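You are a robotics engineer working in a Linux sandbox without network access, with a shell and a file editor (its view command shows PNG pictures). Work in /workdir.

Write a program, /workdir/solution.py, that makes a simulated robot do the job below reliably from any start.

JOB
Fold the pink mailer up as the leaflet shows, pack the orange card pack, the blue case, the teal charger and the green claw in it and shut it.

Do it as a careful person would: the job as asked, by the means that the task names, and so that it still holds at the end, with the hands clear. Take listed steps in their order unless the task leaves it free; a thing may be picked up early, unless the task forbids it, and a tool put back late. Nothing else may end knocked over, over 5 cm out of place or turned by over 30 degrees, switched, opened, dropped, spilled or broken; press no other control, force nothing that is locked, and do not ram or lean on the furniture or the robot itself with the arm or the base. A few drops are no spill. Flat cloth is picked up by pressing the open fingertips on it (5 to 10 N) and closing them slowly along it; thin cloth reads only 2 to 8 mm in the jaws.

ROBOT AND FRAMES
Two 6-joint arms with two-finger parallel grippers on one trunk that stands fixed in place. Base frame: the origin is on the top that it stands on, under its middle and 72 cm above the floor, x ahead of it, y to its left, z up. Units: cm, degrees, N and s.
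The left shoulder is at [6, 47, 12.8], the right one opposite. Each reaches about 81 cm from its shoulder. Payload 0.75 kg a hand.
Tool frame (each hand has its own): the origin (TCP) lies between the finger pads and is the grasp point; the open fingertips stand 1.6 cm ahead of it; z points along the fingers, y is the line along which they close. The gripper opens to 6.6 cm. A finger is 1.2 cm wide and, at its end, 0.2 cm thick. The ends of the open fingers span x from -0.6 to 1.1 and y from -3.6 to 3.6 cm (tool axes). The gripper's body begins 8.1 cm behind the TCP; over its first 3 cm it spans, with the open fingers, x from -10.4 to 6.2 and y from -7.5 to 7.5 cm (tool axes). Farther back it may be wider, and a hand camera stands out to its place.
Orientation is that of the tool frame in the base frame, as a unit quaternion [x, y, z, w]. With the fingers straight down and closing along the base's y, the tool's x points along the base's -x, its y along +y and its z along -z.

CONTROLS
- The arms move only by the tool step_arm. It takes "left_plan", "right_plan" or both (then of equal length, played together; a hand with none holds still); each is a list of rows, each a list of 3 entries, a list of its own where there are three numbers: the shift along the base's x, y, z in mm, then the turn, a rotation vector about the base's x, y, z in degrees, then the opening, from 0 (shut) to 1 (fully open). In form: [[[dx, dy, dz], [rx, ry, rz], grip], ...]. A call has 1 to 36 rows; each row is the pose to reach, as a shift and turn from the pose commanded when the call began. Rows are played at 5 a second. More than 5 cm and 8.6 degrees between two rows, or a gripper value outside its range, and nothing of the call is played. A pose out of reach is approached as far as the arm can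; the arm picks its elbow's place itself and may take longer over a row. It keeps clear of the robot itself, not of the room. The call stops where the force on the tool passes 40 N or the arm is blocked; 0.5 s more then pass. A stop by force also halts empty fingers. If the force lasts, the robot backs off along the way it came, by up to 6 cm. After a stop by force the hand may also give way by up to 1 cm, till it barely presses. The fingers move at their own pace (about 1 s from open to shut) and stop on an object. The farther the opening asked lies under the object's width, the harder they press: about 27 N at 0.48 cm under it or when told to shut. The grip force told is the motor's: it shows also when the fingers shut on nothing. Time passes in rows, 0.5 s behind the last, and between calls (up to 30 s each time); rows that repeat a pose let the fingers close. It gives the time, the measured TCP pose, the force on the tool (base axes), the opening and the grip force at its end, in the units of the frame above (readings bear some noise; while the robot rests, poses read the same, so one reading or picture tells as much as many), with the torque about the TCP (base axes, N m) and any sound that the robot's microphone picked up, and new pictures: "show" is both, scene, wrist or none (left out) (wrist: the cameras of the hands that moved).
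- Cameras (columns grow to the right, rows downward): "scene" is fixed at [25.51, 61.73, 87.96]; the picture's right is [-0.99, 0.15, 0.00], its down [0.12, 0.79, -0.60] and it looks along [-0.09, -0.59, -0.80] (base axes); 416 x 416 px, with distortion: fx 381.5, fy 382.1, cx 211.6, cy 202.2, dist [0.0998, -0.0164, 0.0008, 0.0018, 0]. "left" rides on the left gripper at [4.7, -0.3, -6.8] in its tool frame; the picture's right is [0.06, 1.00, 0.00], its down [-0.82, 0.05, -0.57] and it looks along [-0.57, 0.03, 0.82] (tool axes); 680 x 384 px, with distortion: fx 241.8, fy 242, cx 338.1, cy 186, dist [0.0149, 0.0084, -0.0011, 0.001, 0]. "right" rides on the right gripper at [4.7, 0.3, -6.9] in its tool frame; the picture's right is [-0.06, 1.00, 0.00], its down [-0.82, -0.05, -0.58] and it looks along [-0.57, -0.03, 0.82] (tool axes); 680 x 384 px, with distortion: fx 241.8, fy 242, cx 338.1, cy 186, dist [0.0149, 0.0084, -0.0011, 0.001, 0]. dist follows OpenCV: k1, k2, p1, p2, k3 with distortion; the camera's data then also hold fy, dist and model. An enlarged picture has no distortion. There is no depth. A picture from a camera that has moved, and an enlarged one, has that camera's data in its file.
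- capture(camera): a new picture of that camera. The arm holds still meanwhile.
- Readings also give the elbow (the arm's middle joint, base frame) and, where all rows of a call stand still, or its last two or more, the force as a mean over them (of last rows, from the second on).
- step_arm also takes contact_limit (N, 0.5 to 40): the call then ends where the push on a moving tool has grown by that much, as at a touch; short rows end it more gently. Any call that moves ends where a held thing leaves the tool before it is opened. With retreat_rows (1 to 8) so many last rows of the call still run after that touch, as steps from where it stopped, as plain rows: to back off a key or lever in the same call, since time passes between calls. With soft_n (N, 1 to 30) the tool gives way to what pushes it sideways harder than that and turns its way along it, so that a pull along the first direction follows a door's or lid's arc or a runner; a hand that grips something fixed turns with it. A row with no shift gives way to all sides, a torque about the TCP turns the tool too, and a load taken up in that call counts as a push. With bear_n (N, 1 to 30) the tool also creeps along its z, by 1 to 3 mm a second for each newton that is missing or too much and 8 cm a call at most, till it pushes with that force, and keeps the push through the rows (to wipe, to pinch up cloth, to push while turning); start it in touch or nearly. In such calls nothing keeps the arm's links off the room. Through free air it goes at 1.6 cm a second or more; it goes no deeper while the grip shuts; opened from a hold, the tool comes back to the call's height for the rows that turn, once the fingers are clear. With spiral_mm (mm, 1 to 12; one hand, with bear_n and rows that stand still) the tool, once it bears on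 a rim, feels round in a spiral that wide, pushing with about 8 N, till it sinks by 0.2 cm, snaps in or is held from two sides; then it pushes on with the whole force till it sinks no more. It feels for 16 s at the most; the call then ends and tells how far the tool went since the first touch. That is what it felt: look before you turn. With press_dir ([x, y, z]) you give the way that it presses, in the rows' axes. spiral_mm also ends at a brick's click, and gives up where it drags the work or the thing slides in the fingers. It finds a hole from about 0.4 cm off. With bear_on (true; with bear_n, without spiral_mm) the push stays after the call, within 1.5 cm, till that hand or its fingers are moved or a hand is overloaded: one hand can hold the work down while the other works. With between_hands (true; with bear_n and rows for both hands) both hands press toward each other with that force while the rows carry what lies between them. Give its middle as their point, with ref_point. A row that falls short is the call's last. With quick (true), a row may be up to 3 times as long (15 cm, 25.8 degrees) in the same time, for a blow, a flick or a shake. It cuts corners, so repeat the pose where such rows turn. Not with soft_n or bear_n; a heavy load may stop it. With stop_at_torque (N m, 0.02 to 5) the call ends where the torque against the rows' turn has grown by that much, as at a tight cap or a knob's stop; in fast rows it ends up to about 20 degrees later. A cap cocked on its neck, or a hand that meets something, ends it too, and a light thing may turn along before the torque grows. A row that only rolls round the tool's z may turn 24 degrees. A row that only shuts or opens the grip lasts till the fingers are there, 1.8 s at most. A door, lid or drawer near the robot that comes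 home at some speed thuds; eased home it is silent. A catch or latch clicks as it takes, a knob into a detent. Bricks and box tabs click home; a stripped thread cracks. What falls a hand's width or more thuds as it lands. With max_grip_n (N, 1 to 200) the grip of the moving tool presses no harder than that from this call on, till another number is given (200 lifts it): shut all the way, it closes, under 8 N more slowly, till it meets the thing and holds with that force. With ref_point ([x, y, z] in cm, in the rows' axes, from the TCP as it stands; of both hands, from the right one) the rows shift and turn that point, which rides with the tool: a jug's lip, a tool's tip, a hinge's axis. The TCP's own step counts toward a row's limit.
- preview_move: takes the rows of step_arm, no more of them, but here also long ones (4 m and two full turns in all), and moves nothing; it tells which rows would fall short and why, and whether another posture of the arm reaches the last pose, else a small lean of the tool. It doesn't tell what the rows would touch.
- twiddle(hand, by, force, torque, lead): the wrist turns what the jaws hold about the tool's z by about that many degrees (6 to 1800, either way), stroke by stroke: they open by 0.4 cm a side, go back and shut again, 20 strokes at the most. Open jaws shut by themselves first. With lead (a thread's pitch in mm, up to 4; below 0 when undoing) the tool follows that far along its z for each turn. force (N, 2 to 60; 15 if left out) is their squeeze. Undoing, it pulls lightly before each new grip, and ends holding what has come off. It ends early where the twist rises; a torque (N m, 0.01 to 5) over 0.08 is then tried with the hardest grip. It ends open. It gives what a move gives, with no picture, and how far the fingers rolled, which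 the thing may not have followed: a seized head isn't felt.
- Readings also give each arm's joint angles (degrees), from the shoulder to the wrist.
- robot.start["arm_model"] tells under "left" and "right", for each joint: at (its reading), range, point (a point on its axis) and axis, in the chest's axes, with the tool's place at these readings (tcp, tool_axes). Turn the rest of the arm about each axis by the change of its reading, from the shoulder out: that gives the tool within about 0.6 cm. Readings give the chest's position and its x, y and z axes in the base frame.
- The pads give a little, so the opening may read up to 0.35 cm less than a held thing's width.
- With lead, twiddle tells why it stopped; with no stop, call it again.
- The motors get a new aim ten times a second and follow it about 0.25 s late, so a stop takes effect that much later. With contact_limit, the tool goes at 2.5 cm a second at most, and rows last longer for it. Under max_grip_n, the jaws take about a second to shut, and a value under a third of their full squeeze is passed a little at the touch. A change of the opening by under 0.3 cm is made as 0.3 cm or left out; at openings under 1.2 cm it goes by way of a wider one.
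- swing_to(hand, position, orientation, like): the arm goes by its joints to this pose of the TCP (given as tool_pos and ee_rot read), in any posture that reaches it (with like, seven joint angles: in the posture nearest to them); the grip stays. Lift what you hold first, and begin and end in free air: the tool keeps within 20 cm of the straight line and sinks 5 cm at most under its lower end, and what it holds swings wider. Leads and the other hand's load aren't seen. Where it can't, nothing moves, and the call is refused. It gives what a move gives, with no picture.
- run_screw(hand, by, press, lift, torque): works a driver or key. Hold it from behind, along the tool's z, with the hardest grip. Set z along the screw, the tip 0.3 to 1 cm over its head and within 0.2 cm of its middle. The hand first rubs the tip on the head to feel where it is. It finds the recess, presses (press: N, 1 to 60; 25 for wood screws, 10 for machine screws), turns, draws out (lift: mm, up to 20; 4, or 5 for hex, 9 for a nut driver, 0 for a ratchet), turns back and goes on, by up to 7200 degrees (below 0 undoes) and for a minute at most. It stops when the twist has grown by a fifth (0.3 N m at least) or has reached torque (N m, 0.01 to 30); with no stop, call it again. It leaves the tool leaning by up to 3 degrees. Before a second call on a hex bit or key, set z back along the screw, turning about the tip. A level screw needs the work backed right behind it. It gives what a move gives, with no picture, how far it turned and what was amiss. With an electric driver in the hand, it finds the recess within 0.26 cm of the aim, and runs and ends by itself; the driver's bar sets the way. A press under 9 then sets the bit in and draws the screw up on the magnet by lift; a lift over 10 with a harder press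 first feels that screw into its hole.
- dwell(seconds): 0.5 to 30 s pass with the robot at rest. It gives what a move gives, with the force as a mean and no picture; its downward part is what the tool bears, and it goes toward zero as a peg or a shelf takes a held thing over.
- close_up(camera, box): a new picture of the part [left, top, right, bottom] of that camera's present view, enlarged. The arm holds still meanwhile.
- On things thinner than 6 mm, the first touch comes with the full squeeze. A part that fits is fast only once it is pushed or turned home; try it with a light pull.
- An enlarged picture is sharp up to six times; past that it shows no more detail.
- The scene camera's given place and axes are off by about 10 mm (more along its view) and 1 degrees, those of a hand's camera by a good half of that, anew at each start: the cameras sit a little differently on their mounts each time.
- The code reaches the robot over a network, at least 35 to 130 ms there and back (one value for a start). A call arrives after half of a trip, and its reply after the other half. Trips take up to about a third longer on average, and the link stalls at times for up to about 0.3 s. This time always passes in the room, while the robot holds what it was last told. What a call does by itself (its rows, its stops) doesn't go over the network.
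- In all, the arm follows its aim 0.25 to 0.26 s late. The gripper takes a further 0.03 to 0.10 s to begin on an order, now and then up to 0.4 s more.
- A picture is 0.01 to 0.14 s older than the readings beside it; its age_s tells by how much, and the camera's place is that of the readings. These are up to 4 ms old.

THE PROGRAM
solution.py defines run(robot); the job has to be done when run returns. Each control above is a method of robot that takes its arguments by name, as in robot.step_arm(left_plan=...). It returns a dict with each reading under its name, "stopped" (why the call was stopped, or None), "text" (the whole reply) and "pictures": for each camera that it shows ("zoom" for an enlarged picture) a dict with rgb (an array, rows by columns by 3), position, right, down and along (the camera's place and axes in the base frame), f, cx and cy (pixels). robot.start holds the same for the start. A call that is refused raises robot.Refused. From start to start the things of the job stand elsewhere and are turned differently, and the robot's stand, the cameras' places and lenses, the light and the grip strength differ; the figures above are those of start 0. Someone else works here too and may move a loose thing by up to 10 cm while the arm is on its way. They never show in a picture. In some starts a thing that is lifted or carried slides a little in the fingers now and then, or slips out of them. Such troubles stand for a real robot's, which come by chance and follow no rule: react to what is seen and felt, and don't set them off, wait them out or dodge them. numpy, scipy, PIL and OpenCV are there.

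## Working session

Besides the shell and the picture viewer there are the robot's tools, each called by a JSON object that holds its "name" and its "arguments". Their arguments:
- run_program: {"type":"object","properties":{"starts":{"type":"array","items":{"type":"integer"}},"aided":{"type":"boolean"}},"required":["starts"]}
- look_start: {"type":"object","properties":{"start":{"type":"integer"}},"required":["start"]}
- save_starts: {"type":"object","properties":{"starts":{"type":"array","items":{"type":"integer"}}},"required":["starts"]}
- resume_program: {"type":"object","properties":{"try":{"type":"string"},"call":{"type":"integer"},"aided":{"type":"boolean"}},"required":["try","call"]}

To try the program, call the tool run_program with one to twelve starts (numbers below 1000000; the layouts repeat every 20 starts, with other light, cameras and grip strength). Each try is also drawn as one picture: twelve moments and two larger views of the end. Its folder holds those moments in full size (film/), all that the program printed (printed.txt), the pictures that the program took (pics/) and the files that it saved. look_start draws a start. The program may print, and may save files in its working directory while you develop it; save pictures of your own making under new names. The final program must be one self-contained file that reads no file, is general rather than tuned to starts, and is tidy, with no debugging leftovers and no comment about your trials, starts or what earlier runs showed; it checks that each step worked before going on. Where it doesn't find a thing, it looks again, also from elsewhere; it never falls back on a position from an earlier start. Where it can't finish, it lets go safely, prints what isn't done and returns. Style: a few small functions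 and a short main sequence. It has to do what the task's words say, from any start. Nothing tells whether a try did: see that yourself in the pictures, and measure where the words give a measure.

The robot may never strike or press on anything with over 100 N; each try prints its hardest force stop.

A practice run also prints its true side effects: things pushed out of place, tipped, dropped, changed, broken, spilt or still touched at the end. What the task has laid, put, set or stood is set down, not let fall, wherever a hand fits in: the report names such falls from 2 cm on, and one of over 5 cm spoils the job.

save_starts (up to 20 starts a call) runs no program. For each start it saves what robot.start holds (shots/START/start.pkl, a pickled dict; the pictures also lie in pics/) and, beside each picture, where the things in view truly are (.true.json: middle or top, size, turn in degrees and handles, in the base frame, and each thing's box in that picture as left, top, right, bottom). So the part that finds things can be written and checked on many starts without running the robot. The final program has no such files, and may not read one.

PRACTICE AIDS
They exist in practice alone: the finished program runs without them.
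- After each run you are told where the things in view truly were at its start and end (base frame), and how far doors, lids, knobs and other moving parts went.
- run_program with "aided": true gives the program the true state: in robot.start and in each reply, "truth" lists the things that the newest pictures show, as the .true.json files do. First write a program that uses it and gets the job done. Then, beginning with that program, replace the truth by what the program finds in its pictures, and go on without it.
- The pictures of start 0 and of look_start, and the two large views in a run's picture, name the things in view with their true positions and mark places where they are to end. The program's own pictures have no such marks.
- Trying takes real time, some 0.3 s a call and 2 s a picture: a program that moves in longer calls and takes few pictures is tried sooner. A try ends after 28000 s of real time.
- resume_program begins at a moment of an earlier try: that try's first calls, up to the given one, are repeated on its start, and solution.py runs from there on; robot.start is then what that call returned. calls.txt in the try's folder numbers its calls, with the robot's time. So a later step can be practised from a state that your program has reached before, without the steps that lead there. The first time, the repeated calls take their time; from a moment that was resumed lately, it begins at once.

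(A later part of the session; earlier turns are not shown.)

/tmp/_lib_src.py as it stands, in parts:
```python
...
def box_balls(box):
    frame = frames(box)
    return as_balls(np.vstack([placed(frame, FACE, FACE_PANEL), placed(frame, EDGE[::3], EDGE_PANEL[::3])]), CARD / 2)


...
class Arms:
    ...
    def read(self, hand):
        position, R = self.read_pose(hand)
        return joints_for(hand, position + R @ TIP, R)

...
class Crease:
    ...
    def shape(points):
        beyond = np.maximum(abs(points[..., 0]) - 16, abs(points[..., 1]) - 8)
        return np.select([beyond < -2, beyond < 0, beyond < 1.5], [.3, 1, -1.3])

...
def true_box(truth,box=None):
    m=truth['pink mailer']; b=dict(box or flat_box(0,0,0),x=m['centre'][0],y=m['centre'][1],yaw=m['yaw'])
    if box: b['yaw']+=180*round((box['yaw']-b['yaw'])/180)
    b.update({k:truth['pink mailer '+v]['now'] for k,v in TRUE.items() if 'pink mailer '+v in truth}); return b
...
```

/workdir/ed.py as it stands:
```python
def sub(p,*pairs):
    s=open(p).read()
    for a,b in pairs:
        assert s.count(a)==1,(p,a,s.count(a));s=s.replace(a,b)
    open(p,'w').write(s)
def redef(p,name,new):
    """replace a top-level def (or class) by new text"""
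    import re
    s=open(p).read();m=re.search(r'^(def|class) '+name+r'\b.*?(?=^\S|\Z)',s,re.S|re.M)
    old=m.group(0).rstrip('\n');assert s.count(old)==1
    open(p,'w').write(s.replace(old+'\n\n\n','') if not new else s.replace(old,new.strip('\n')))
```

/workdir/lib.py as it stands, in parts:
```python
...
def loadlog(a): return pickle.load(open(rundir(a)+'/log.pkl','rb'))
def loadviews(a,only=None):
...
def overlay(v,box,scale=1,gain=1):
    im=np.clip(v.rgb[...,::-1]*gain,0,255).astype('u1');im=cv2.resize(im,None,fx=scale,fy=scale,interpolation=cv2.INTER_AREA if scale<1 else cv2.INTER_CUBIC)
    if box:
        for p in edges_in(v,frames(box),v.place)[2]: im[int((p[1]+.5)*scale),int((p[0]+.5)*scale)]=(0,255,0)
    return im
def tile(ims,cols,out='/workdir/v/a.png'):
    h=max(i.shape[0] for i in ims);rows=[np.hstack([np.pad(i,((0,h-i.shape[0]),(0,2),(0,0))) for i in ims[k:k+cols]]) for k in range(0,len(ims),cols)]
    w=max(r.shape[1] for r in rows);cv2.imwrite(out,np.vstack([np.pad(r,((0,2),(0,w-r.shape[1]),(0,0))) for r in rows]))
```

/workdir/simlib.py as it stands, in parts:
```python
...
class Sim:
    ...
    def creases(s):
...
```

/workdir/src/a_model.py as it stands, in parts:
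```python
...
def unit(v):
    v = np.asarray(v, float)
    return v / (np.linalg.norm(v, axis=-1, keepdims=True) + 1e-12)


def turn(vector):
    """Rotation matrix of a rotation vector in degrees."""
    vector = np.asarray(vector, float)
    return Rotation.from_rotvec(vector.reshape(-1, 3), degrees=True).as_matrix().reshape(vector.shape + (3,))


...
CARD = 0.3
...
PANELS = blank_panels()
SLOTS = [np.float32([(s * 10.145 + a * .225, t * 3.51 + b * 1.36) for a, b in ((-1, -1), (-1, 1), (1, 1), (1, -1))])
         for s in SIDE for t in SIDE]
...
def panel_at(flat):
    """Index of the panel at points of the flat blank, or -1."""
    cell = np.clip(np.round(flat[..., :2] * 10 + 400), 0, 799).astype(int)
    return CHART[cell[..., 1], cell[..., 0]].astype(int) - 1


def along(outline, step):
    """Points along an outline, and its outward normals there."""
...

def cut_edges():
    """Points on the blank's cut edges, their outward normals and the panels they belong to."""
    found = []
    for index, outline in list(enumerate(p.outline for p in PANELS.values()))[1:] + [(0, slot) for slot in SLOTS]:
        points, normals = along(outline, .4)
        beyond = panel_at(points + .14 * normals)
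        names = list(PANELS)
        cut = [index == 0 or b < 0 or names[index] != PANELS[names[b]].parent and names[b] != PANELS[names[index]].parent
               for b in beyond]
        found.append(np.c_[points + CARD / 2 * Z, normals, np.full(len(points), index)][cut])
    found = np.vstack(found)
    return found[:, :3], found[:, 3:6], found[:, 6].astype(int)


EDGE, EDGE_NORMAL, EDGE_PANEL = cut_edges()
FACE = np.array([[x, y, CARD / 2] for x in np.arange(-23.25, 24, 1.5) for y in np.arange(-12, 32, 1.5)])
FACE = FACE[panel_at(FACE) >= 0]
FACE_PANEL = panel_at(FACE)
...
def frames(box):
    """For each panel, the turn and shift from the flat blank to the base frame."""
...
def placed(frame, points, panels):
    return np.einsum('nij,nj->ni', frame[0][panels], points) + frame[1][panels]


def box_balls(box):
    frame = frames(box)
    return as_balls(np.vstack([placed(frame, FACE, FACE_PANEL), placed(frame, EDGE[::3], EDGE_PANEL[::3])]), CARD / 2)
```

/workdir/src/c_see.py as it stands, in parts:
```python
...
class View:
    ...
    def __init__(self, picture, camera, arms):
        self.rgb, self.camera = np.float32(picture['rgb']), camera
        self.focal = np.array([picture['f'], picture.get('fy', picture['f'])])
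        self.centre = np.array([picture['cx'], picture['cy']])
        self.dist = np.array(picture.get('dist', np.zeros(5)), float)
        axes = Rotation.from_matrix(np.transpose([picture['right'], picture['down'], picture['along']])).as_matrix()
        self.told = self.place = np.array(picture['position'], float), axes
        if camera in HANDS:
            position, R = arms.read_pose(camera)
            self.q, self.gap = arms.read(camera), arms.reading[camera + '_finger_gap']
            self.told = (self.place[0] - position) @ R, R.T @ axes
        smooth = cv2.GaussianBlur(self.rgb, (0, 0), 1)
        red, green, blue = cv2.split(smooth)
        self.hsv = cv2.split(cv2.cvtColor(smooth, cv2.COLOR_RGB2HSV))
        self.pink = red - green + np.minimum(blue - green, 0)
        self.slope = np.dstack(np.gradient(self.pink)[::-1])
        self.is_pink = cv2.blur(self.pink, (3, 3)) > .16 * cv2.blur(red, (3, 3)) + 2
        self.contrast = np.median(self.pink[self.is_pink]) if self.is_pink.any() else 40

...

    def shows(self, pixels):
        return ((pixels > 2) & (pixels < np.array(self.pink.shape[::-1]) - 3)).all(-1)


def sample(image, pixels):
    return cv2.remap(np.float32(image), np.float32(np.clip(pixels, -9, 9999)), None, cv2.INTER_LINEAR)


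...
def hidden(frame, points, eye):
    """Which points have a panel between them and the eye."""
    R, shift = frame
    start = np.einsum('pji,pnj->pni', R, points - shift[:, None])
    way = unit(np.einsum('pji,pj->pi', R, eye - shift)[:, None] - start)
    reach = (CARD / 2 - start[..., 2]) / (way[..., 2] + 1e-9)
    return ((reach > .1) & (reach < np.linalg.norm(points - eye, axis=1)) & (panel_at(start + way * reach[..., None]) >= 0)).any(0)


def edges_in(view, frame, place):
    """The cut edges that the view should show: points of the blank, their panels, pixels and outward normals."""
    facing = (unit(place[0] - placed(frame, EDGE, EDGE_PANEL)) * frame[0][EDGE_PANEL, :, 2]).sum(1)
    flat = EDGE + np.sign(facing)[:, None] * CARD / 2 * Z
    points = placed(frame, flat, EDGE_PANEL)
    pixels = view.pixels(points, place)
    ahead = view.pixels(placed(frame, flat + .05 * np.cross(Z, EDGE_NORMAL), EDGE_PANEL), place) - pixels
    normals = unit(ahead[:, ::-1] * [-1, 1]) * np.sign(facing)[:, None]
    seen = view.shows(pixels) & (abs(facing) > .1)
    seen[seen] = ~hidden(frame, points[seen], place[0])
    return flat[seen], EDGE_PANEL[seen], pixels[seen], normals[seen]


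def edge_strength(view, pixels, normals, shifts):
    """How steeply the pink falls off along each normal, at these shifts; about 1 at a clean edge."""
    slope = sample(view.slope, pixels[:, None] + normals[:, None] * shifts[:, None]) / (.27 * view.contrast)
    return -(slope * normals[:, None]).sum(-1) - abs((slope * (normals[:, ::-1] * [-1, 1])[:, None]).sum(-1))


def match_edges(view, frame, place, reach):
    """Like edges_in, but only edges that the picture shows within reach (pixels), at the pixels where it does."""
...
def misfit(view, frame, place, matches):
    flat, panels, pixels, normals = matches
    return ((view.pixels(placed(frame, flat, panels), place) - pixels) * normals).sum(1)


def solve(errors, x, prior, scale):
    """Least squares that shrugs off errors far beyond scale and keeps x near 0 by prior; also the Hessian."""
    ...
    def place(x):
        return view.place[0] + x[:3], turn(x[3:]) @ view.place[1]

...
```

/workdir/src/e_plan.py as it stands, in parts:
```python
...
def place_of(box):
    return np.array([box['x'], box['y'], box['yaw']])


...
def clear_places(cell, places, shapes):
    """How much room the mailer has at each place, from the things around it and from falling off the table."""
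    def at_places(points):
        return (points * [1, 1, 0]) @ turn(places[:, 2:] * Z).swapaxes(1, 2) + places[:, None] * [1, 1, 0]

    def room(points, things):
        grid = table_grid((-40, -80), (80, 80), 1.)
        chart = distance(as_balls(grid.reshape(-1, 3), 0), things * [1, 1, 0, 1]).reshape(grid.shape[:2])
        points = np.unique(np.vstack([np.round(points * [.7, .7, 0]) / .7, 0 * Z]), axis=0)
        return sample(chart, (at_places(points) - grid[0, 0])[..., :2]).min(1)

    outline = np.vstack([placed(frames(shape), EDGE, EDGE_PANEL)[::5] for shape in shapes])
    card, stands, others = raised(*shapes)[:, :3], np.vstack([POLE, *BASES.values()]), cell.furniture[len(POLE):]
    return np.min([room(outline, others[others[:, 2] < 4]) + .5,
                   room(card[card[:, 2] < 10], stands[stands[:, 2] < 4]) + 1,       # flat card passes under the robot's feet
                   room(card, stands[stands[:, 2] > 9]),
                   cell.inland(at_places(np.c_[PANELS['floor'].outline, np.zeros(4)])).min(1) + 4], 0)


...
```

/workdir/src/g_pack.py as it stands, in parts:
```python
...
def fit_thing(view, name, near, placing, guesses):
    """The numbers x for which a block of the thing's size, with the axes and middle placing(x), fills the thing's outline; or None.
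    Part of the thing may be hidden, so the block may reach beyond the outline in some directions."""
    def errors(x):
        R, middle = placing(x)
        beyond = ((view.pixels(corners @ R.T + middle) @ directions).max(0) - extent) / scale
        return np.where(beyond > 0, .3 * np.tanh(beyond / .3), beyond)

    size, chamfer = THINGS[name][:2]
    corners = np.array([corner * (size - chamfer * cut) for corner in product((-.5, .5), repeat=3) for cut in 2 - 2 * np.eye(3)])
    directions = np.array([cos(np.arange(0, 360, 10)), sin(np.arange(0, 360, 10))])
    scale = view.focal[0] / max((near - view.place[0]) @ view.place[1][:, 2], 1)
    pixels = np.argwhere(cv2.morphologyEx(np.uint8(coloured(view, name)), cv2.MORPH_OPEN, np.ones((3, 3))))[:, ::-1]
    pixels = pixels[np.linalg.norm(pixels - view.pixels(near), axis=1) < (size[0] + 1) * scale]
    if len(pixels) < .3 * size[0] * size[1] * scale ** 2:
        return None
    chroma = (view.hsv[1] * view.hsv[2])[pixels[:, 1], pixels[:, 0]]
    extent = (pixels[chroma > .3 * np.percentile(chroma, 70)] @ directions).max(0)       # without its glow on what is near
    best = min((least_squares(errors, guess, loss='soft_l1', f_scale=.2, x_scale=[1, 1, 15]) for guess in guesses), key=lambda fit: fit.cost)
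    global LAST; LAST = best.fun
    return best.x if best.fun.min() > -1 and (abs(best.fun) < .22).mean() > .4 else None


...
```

```bash
cd /workdir && cp -r src src_v1 && python3 - <<'E'
from ed import *
redef('src/a_model.py','cut_edges','''
def panel_edges():
    """Points on the panels' edges, their outward normals, their panels and the panels creased to them (-1 at a cut)."""
    found, names = [], list(PANELS)
    for index, outline in list(enumerate(p.outline for p in PANELS.values())) + [(0, slot) for slot in SLOTS]:
        points, normals = along(outline, .4)
        beyond = [b if b >= 0 and (names[index] == PANELS[names[b]].parent or names[b] == PANELS[names[index]].parent) else -1
                  for b in panel_at(points + .14 * normals)]
        found.append(np.c_[points + CARD / 2 * Z, normals, np.full(len(points), index), beyond])
    found = np.vstack(found)
    return found[:, :3], found[:, 3:6], *found[:, 6:].T.astype(int)
''')
sub('src/a_model.py',("EDGE, EDGE_NORMAL, EDGE_PANEL = cut_edges()","EDGE, EDGE_NORMAL, EDGE_PANEL, EDGE_BEYOND = panel_edges()\nRIM = np.flatnonzero(EDGE_BEYOND < 0)[::3]"),
("placed(frame, EDGE[::3], EDGE_PANEL[::3])","placed(frame, EDGE[RIM], EDGE_PANEL[RIM])"))
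sub('src/e_plan.py',("placed(frames(shape), EDGE, EDGE_PANEL)[::5]","placed(frames(shape), EDGE[RIM], EDGE_PANEL[RIM])"))
redef('src/c_see.py','edges_in','''
def edges_in(view, frame, place, which=slice(None)):
    """The edges that the view should show: points of the blank, their panels, pixels and outward normals.
    A crease shows where the panel beyond it is turned out of sight."""
    edge, outward, panels, beyond = EDGE[which], EDGE_NORMAL[which], EDGE_PANEL[which], EDGE_BEYOND[which]
    facing = (unit(place[0] - placed(frame, edge, panels)) * frame[0][panels, :, 2]).sum(1)
    flat = edge + CARD / 2 * (np.sign(facing)[:, None] * Z + (beyond >= 0)[:, None] * .6 * outward)
    points = placed(frame, flat, panels)
    pixels = view.pixels(points, place)
    ahead = view.pixels(placed(frame, flat + .05 * np.cross(Z, outward), panels), place) - pixels
    normals = unit(ahead[:, ::-1] * [-1, 1]) * np.sign(facing)[:, None]
    turned = ((view.pixels(placed(frame, edge + 3 * outward, beyond), place) - pixels) * normals).sum(1) < 0
    seen = view.shows(pixels) & (abs(facing) > .1) & ((beyond < 0) | turned)
    seen[seen] = ~hidden(frame, points[seen], place[0])
    return flat[seen], panels[seen], pixels[seen], normals[seen]
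''')
open('src/c_see.py','a').write('''

def carried_by(*names):
    """For each panel, whether it turns with one of these creases."""
    def carried(name):
        return name in names or name is not None and carried(PANELS[name].parent)

    return np.array([carried(name) for name in PANELS])


def support(views, box, panels):
    """How well the views bear out these panels of the mailer: edges that show count for it, card that is missing against it."""
    frame, total = frames(box), 0
    faces = placed(frame, FACE, FACE_PANEL)[panels[FACE_PANEL]]
    for view in views:
        total -= 2 * sample(view.is_bare, view.pixels(faces)[None]).sum()
        _, _, pixels, normals = edges_in(view, frame, view.place, panels[EDGE_PANEL])
        if len(pixels):
            strength = edge_strength(view, pixels, normals, np.linspace(-.25, .25, 7) * view.scale(faces[0]))
            total += (np.clip(2 * strength.max(1), 0, 1) - .3).sum()
    return total


def refine(views, box, names, reaches):
    """Fit the mailer's place and these creases to edges within shrinking reaches. Each camera may be turned a little."""
    def unpack(x):
        state = {**box, **{key: box[key] + change for key, change in zip(keys, x)}}
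        return state, [(view.place[0], view.place[1] @ turn([*tilt, 0])) for view, tilt in zip(views, x[len(keys):].reshape(-1, 2))]

    def errors(x):
        state, places = unpack(x)
        frame = frames(state)
        return np.concatenate([misfit(view, frame, place, found) / scale for view, place, found, scale in zip(views, places, matches, scales)])

    keys, scales = ['x', 'y', 'yaw', *names], [view.scale([box['x'], box['y'], 3]) for view in views]
    prior = np.r_[3, 3, 9, [.7] * len(names), [.02] * 2 * len(views)]
    x = np.zeros(len(prior))
    for reach in reaches:
        state, places = unpack(x)
        matches = [match_edges(view, frames(state), place, max(2.5, reach * scale)) for view, place, scale in zip(views, places, scales)]
        x, _ = solve(errors, x, prior, reach / 5)
    return unpack(x)[0]


def rough_place(views, box):
    """The nearby place at which the mailer covers the most pink."""
    places = np.array(list(product(np.arange(-10.5, 11, 1.5), np.arange(-10.5, 11, 1.5), range(-36, 37, 6)))) + [box['x'], box['y'], box['yaw']]
    own = placed(frames(dict(box, x=0, y=0, yaw=0)), FACE, FACE_PANEL)[::3]
    points = own @ turn(places[:, 2:] * Z).swapaxes(1, 2) + places[:, None] * [1, 1, 0]
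    cover = sum(sample(1. * view.is_pink - view.is_bare, view.pixels(points)).sum(1) for view in views)
    return {**box, **dict(zip(('x', 'y', 'yaw'), places[cover.argmax()]))}


def scan(views, box, name):
    """Try a crease at all angles; it keeps the expected one unless another is clearly better."""
    panels = carried_by(name)
    radius = ((EDGE - PANELS[name].crease) @ PANELS[name].outward)[panels[EDGE_PANEL]].max()
    states = [{**box, name: angle} for angle in np.arange(-12, 112, 25 / radius)]
    best = max(states, key=lambda state: support(views, state, panels))
    return best if support(views, best, panels) > support(views, box, panels) + 5 else box


def see_mailer(views, box, moved, loose):
    """The mailer's state, given the expected one, the creases that have been worked and those that can move at all."""
    states = [refine(views, start, [], (2.5, 1.8, 1.2, .8, .5)) for start in (box, rough_place(views, box))]
    box = max(states, key=lambda state: support(views, state, carried_by('floor')))
    for name in moved:
        box = scan(views, box, name)
    return refine(views, box, loose, (1.2, .8, .6, .4, .4))
''')
sub('src/c_see.py',("""        self.contrast =""","""        self.is_bare = np.float32((self.pink < .06 * red) & (green > .6 * np.percentile(green, 80)))        # light, so no arm hides it
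        self.contrast ="""),
("""    def shows(self, pixels):""","""    def scale(self, point):
        \"\"\"Pixels per cm at a point.\"\"\"
        return self.focal[0] / max((point - self.place[0]) @ self.place[1][:, 2], .4 * np.linalg.norm(point - self.place[0]))

    def shows(self, pixels):"""))
sub('src/g_pack.py',("    scale = view.focal[0] / max((near - view.place[0]) @ view.place[1][:, 2], 1)\n","    scale = view.scale(near)\n"))
E
cat > t7.py <<'E'
"""offline test of see_mailer on aided runs"""
exec(open('lib.py').read())
def looks(r):
    V=loadviews(r);out=[]
    for i,v in enumerate(V[:-2]):
        if v.camera=='scene' and [w.camera for w in V[i+1:i+3]]==[LEFT,RIGHT] and v.e['box']: out.append(V[i:i+3])
    return out
def short(n): return ''.join(w[0] for w in n.split())+(n[-1] if n[-1] in '+-' else n[1])
if len(sys.argv)>1:
  rng=np.random.default_rng(0)
  for r in sys.argv[1:]:
    prev=loadlog(r)[1].get('box')
    for views in looks(r):
        t=true_box(views[-1].truth,views[-1].e['box']);prev=prev or t
        moved=[k for k in list(PANELS)[1:] if abs(t[k]-prev[k])>8]
        guess={**prev,'x':t['x']+rng.normal(0,1.5),'y':t['y']+rng.normal(0,1.5),'yaw':t['yaw']+rng.normal(0,5)}
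        for k in moved: guess[k]=t[k]+rng.choice([0,8,prev[k]-t[k]])
        t0=time.time();b=see_mailer(views,guess,moved,list(PANELS)[1:]);prev=t
        print(r,views[0].e['n'],'%.1fs'%(time.time()-t0),(place_of(b)-place_of(t)).round(2),'s%d'%support(views,b,carried_by('floor')),*[short(k)+'%d%+d'%(t[k],round(b[k]-t[k])) for k in list(PANELS)[1:] if abs(b[k]-t[k])>3 or k in moved],flush=True)
E
(python3 t7.py 29.10 30 34 > /tmp/a.txt &  python3 t7.py 22.5 37 40 > /tmp/b.txt; wait); cat /tmp/a.txt /tmp/b.txt
```

```text
29.10 70 0.4s [-0.11  0.16 -0.06] s267
29.10 87 0.4s [-0.14  0.18 -0.64] s231 fr23+1
29.10 110 0.5s [-0.19  0.29 -0.3 ] s271 fr88+0 fe+-18+0 fe--18+2
29.10 121 0.4s [-0.38  0.06 -0.52] s563
29.10 136 0.4s [-0.23  0.17 -0.06] s602 be+23+0
29.10 158 0.4s [-0.17  0.11 -0.75] s587 be+89+0
29.10 169 0.4s [-0.18  0.11 -0.78] s589
29.10 184 0.4s [-0.16  0.1   0.15] s527 be-21+1
29.10 206 0.4s [-0.1   0.08  0.2 ] s571 be-89+0
29.10 217 0.4s [-0.16  0.22 -0.6 ] s531
29.10 239 0.8s [-0.06  0.2   0.11] s703 ba35+0
30 250 0.4s [-0.18  0.28 -0.13] s665
30 275 0.4s [-0.15  0.12 -0.5 ] s648 fe+89+2
30 286 0.4s [-0.27  0.03 -0.17] s588
30 311 0.4s [-0.15  0.14  0.27] s568 fe-87+1
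30 322 0.4s [-0.28  0.05  0.1 ] s555
34 378 0.6s [-0.15  0.13 -0.16] s358 o+50+51 t+54-54 i+42-36 be-89+1
34 389 0.4s [-0.48  0.1   0.12] s748
34 406 0.5s [-0.35  0.13 -0.35] s583 o-14+1 i-7-5
34 417 0.3s [-0.22  0.08 -0.48] s443
22.5 68 0.3s [0.3  0.25 0.28] s206
22.5 79 0.4s [0.37 0.25 0.11] s234
22.5 95 0.4s [0.32 0.23 0.57] s133
22.5 107 0.3s [ 0.31  0.16 -0.04] s395
22.5 131 0.3s [0.33 0.22 0.04] s246
22.5 148 0.4s [0.32 0.2  0.03] s174
22.5 172 0.4s [0.33 0.18 0.07] s340
22.5 185 0.4s [ 0.29  0.27 -0.09] s594
22.5 201 0.4s [0.31 0.21 0.7 ] s229 be-25-1
22.5 225 0.4s [0.32 0.21 0.72] s318 be-90+1
22.5 238 0.4s [0.27 0.09 0.72] s427
22.5 252 0.4s [ 0.29 -0.01 -0.25] s101 be-118-130
22.5 265 0.4s [0.25 0.12 0.34] s401 be-90+0
22.5 278 0.3s [ 0.26  0.1  -0.16] s128
22.5 292 0.3s [0.35 0.09 0.67] s115
22.5 305 0.3s [0.29 0.13 0.51] s25
22.5 329 0.3s [0.26 0.04 0.6 ] s49
22.5 335 0.4s [0.32 0.06 0.49] s439
37 405 0.3s [-0.39 -0.02 -0.55] s274
37 422 0.5s [-0.19  0.21 -0.71] s247 o-15+3 i-5-4
37 433 0.3s [-0.34  0.04 -0.21] s168
37 458 0.6s [-0.31  0.05  0.04] s169 o-89+3 t-69-81 i-109+0
37 471 0.3s [-0.32  0.09 -0.63] s209
37 487 0.3s [-0.25  0.14 -0.64] s212
40 472 0.3s [-0.31  0.05 -0.47] s186
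40 489 0.3s [-0.17  0.15 -0.47] s168
40 514 0.3s [-0.18  0.25 -0.46] s180
40 534 0.3s [-0.19  0.1  -0.46] s170
40 554 0.3s [-0.21  0.08 -0.47] s183
40 565 0.3s [-0.34  0.14 -1.07] s-48
40 588 0.3s [-0.17  0.02 -1.68] s-53 w+91+8
40 598 0.3s [-0.27  0.14 -0.13] s147
40 623 0.3s [-0.04  0.04 -0.31] s149 w-89+1
40 633 0.3s [-0.31  0.2   0.06] s174
40 644 0.3s [-0.16  0.23 -0.65] s163
40 668 0.4s [-0.07 -0.07 -0.24] s97 tu60+51
40 693 0.6s [-0.03 -0.01  0.09] s16 li90+0 tu88+8
```

```bash
cd /workdir && cat > t8.py <<'E'
import sys;args=sys.argv[1:];sys.argv=sys.argv[:1]
exec(open('t7.py').read())
def crop(v,b,H=330):
    p=v.pixels(box_balls(b)[:,:3]);lo=np.maximum(p.min(0)-15,0).astype(int);hi=np.minimum(p.max(0)+15,v.pink.shape[::-1]).astype(int)
    s=min(H/(hi[1]-lo[1]),430/(hi[0]-lo[0]));g=min(3,170/np.percentile(v.rgb[lo[1]:hi[1],lo[0]:hi[0]],90))
    return overlay(v,b,s,g)[int(lo[1]*s):int(hi[1]*s),int(lo[0]*s):int(hi[0]*s)]
if args:
  ims=[]
  for a in args:
    r,n=a.split('/');views=loadviews(r,range(int(n),int(n)+6))[:3];t=true_box(views[-1].truth,views[-1].e['box']);t=refine(views,t,[],(.8,.5))
    ims+=[crop(v,t) for v in views]
  tile(ims,3)
E
python3 t8.py 40/668 40/588 37/458 34/378
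```

```text
Traceback (most recent call last):
  File "/workdir/t8.py", line 11, in <module>
    ims+=[crop(v,t) for v in views]
          ~~~~^^^^^
  File "/workdir/t8.py", line 6, in crop
    return overlay(v,b,s,g)[int(lo[1]*s):int(hi[1]*s),int(lo[0]*s):int(hi[0]*s)]
           ~~~~~~~^^^^^^^^^
  File "<string>", line 21, in overlay
cv2.error: OpenCV(4.12.0) /io/opencv/modules/imgproc/src/resize.cpp:4211: error: (-215:Assertion failed) inv_scale_x > 0 in function 'resize'
```

```bash
cd /workdir && sed -i 's/^    s=min(H/    if (hi-lo).min()<20: return np.zeros((H,20,3),"u1")\n    s=min(H/' t8.py && python3 t8.py 40/668 40/588 37/458 34/378
```

```text
(no output)
```

View /workdir/v/a.png

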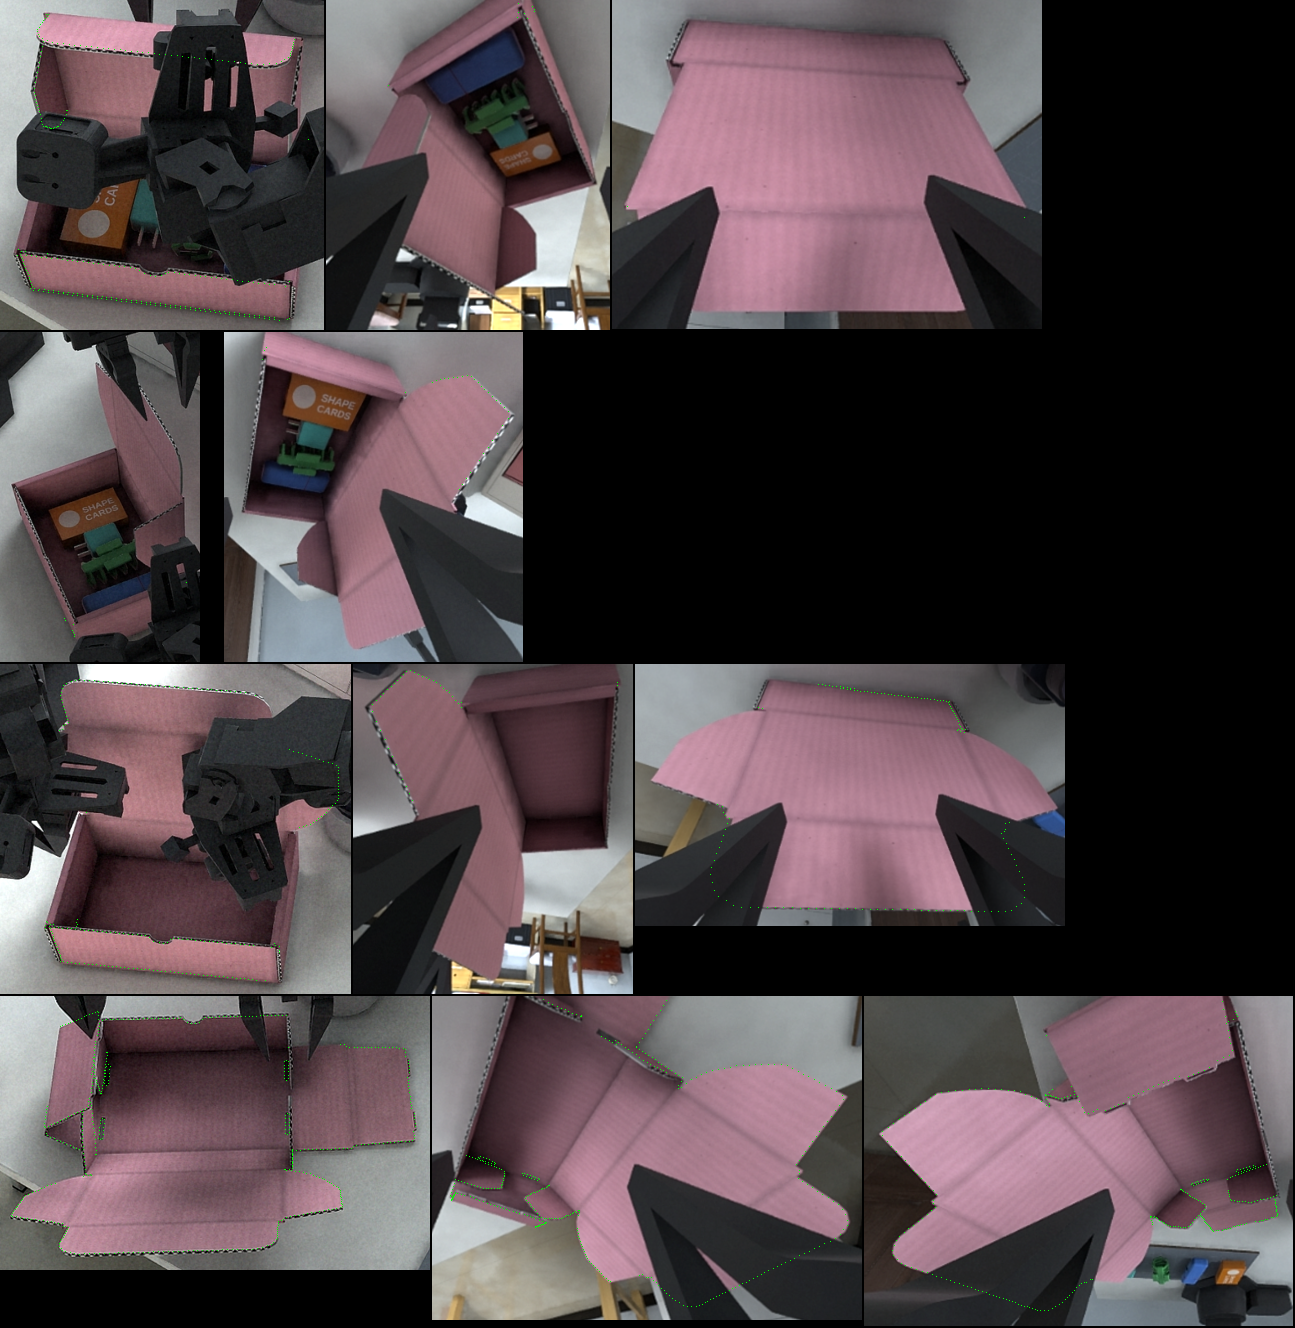

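```bash
cd /workdir && python3 - <<'E'
from ed import *
sub('src/c_see.py',("""    return ((reach > .1) & (reach < np.linalg.norm(points - eye, axis=1)) & (panel_at(start + way * reach[..., None]) >= 0)).any(0)""",
"""    hit = panel_at(start + way * reach[..., None]) == np.arange(len(R))[:, None]
    return (hit & (reach > .1) & (reach < np.linalg.norm(points - eye, axis=1))).any(0)"""),("np.arange(-12, 112, 25 / radius)","np.arange(-20, 125, 25 / radius)"))
sub('t7.py',("        print(r,views","        if moved or np.abs([b[k]-t[k] for k in t]).max()>3 or abs(b['yaw']-t['yaw'])>1: print(r,views"))
E
(python3 t7.py 29.10 30 34 33 36 > /tmp/a.txt &  python3 t7.py 22.5 37 40 22.19 > /tmp/b.txt; wait); cat /tmp/a.txt /tmp/b.txt
```

```text
29.10 87 0.4s [-0.15  0.16 -0.68] s487 fr23+1
29.10 110 0.6s [-0.2   0.22 -0.39] s617 fr88+0 fe+-18+0 fe--18+0
29.10 136 0.4s [-0.24  0.16 -0.07] s771 be+23+0
29.10 158 0.4s [-0.19  0.1  -0.73] s773 be+89+0
29.10 184 0.4s [-0.16  0.08  0.19] s820 be-21+1
29.10 206 0.4s [-0.1   0.07  0.21] s801 be-89+0
29.10 239 0.9s [-0.07  0.19  0.1 ] s887 ba35+0
30 275 0.4s [-0.13  0.14 -0.49] s819 fe+89+2
30 311 0.4s [-0.14  0.13  0.29] s771 fe-87+1
34 378 0.7s [-0.16  0.13 -0.18] s404 o+50+52 t+54-55 i+42-36 be-89+1
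34 406 0.5s [-0.32  0.15 -0.33] s743 o-14+1 i-7-4
33 384 1.2s [-0.23  0.34 -0.68] s401 ba83+0 o+89-15 t+78-87 i+100+9 be-89+2
33 395 0.6s [-0.39  0.22  0.13] s503 li23-2 tu6-5
36 394 1.2s [-0.22  0.15 -0.32] s573 ba90+0 o+89+0 t+86-20 i+92+27 be-89+1
22.5 201 0.4s [0.31 0.21 0.64] s681 be-25-1
22.5 225 0.4s [0.33 0.22 0.64] s691 be-90+0
22.5 252 0.4s [ 0.3   0.05 -0.21] s487 be-118+0
22.5 265 0.4s [0.26 0.12 0.41] s425 be-90+0
37 422 0.6s [-0.23  0.2  -0.76] s672 o-15+2 i-5-4
37 458 0.7s [-0.22  0.11  0.02] s586 o-89+3 t-69-71 i-109-6
40 588 0.4s [-0.27  0.21 -0.7 ] s326 w+91+0
40 623 0.4s [-0.08  0.16 -0.15] s556 w-89+0
40 668 0.5s [-0.13  0.15 -0.18] s649 tu60+0
40 693 0.8s [-0.13  0.18  0.04] s816 li90-1 tu88+33
22.19 151 0.4s [ 0.14 -0.13 -0.27] s504 be+25+0
22.19 175 0.4s [ 0.18 -0.07  0.63] s559 be+89+0
22.19 204 0.4s [ 0.28 -0.06 -0.05] s571 be-25+0
22.19 239 0.4s [ 0.24 -0.02 -0.01] s576 be+61+0
```

```bash
cd /workdir && python3 - <<'E'
from ed import *
redef('src/c_see.py','scan','''
def scan(views, box, name):
    """Try a crease (or all three of a side) at all angles; it keeps the expected one unless another is clearly better."""
    panels, whole = carried_by(name), carried_by('floor')
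    radius = ((EDGE - PANELS[name].crease) @ PANELS[name].outward)[panels[EDGE_PANEL]].max()
    states = [{**box, name: angle} for angle in np.arange(-20, 125, 25 / radius)]
    if name.startswith('outer'):
        states = [{**box, name: angle, 'top' + name[-1]: bend, 'inner' + name[-1]: bend} for angle in range(0, 91, 5) for bend in range(0, 91, 3)]
    states = sorted(states, key=lambda state: support(views, state, panels))[-12:]
    best = max(states, key=lambda state: support(views, state, whole))
    return best if support(views, best, whole) > support(views, box, whole) + 8 else box
''')
sub('t7.py',("b=see_mailer(views,guess,moved,","b=see_mailer(views,guess,[k for k in moved if k[:3] not in('top','inn')],"))
E
python3 t7.py 34 33 36 37
```

```text
34 378 1.9s [-0.18  0.13 -0.23] s628 o+50+1 t+54-6 i+42+5 be-89+1
34 406 1.8s [-0.33  0.15 -0.31] s744 o-14-2 t-2+5
33 384 2.5s [-0.15  0.2  -0.7 ] s624 ba83+0 o+89+0 t+78+0 i+100+8 be-89+1
33 395 0.8s [-0.39  0.22  0.13] s503 li23-2 tu6-5
36 394 2.4s [-0.22  0.15 -0.32] s563 ba90+0 o+89+0 t+86-9 i+92-15 be-89+1
37 422 1.7s [-0.23  0.2  -0.73] s672 o-15+1
37 458 1.8s [-0.21  0.12 -0.  ] s582 o-89+1 t-69+20 i-109-20
```

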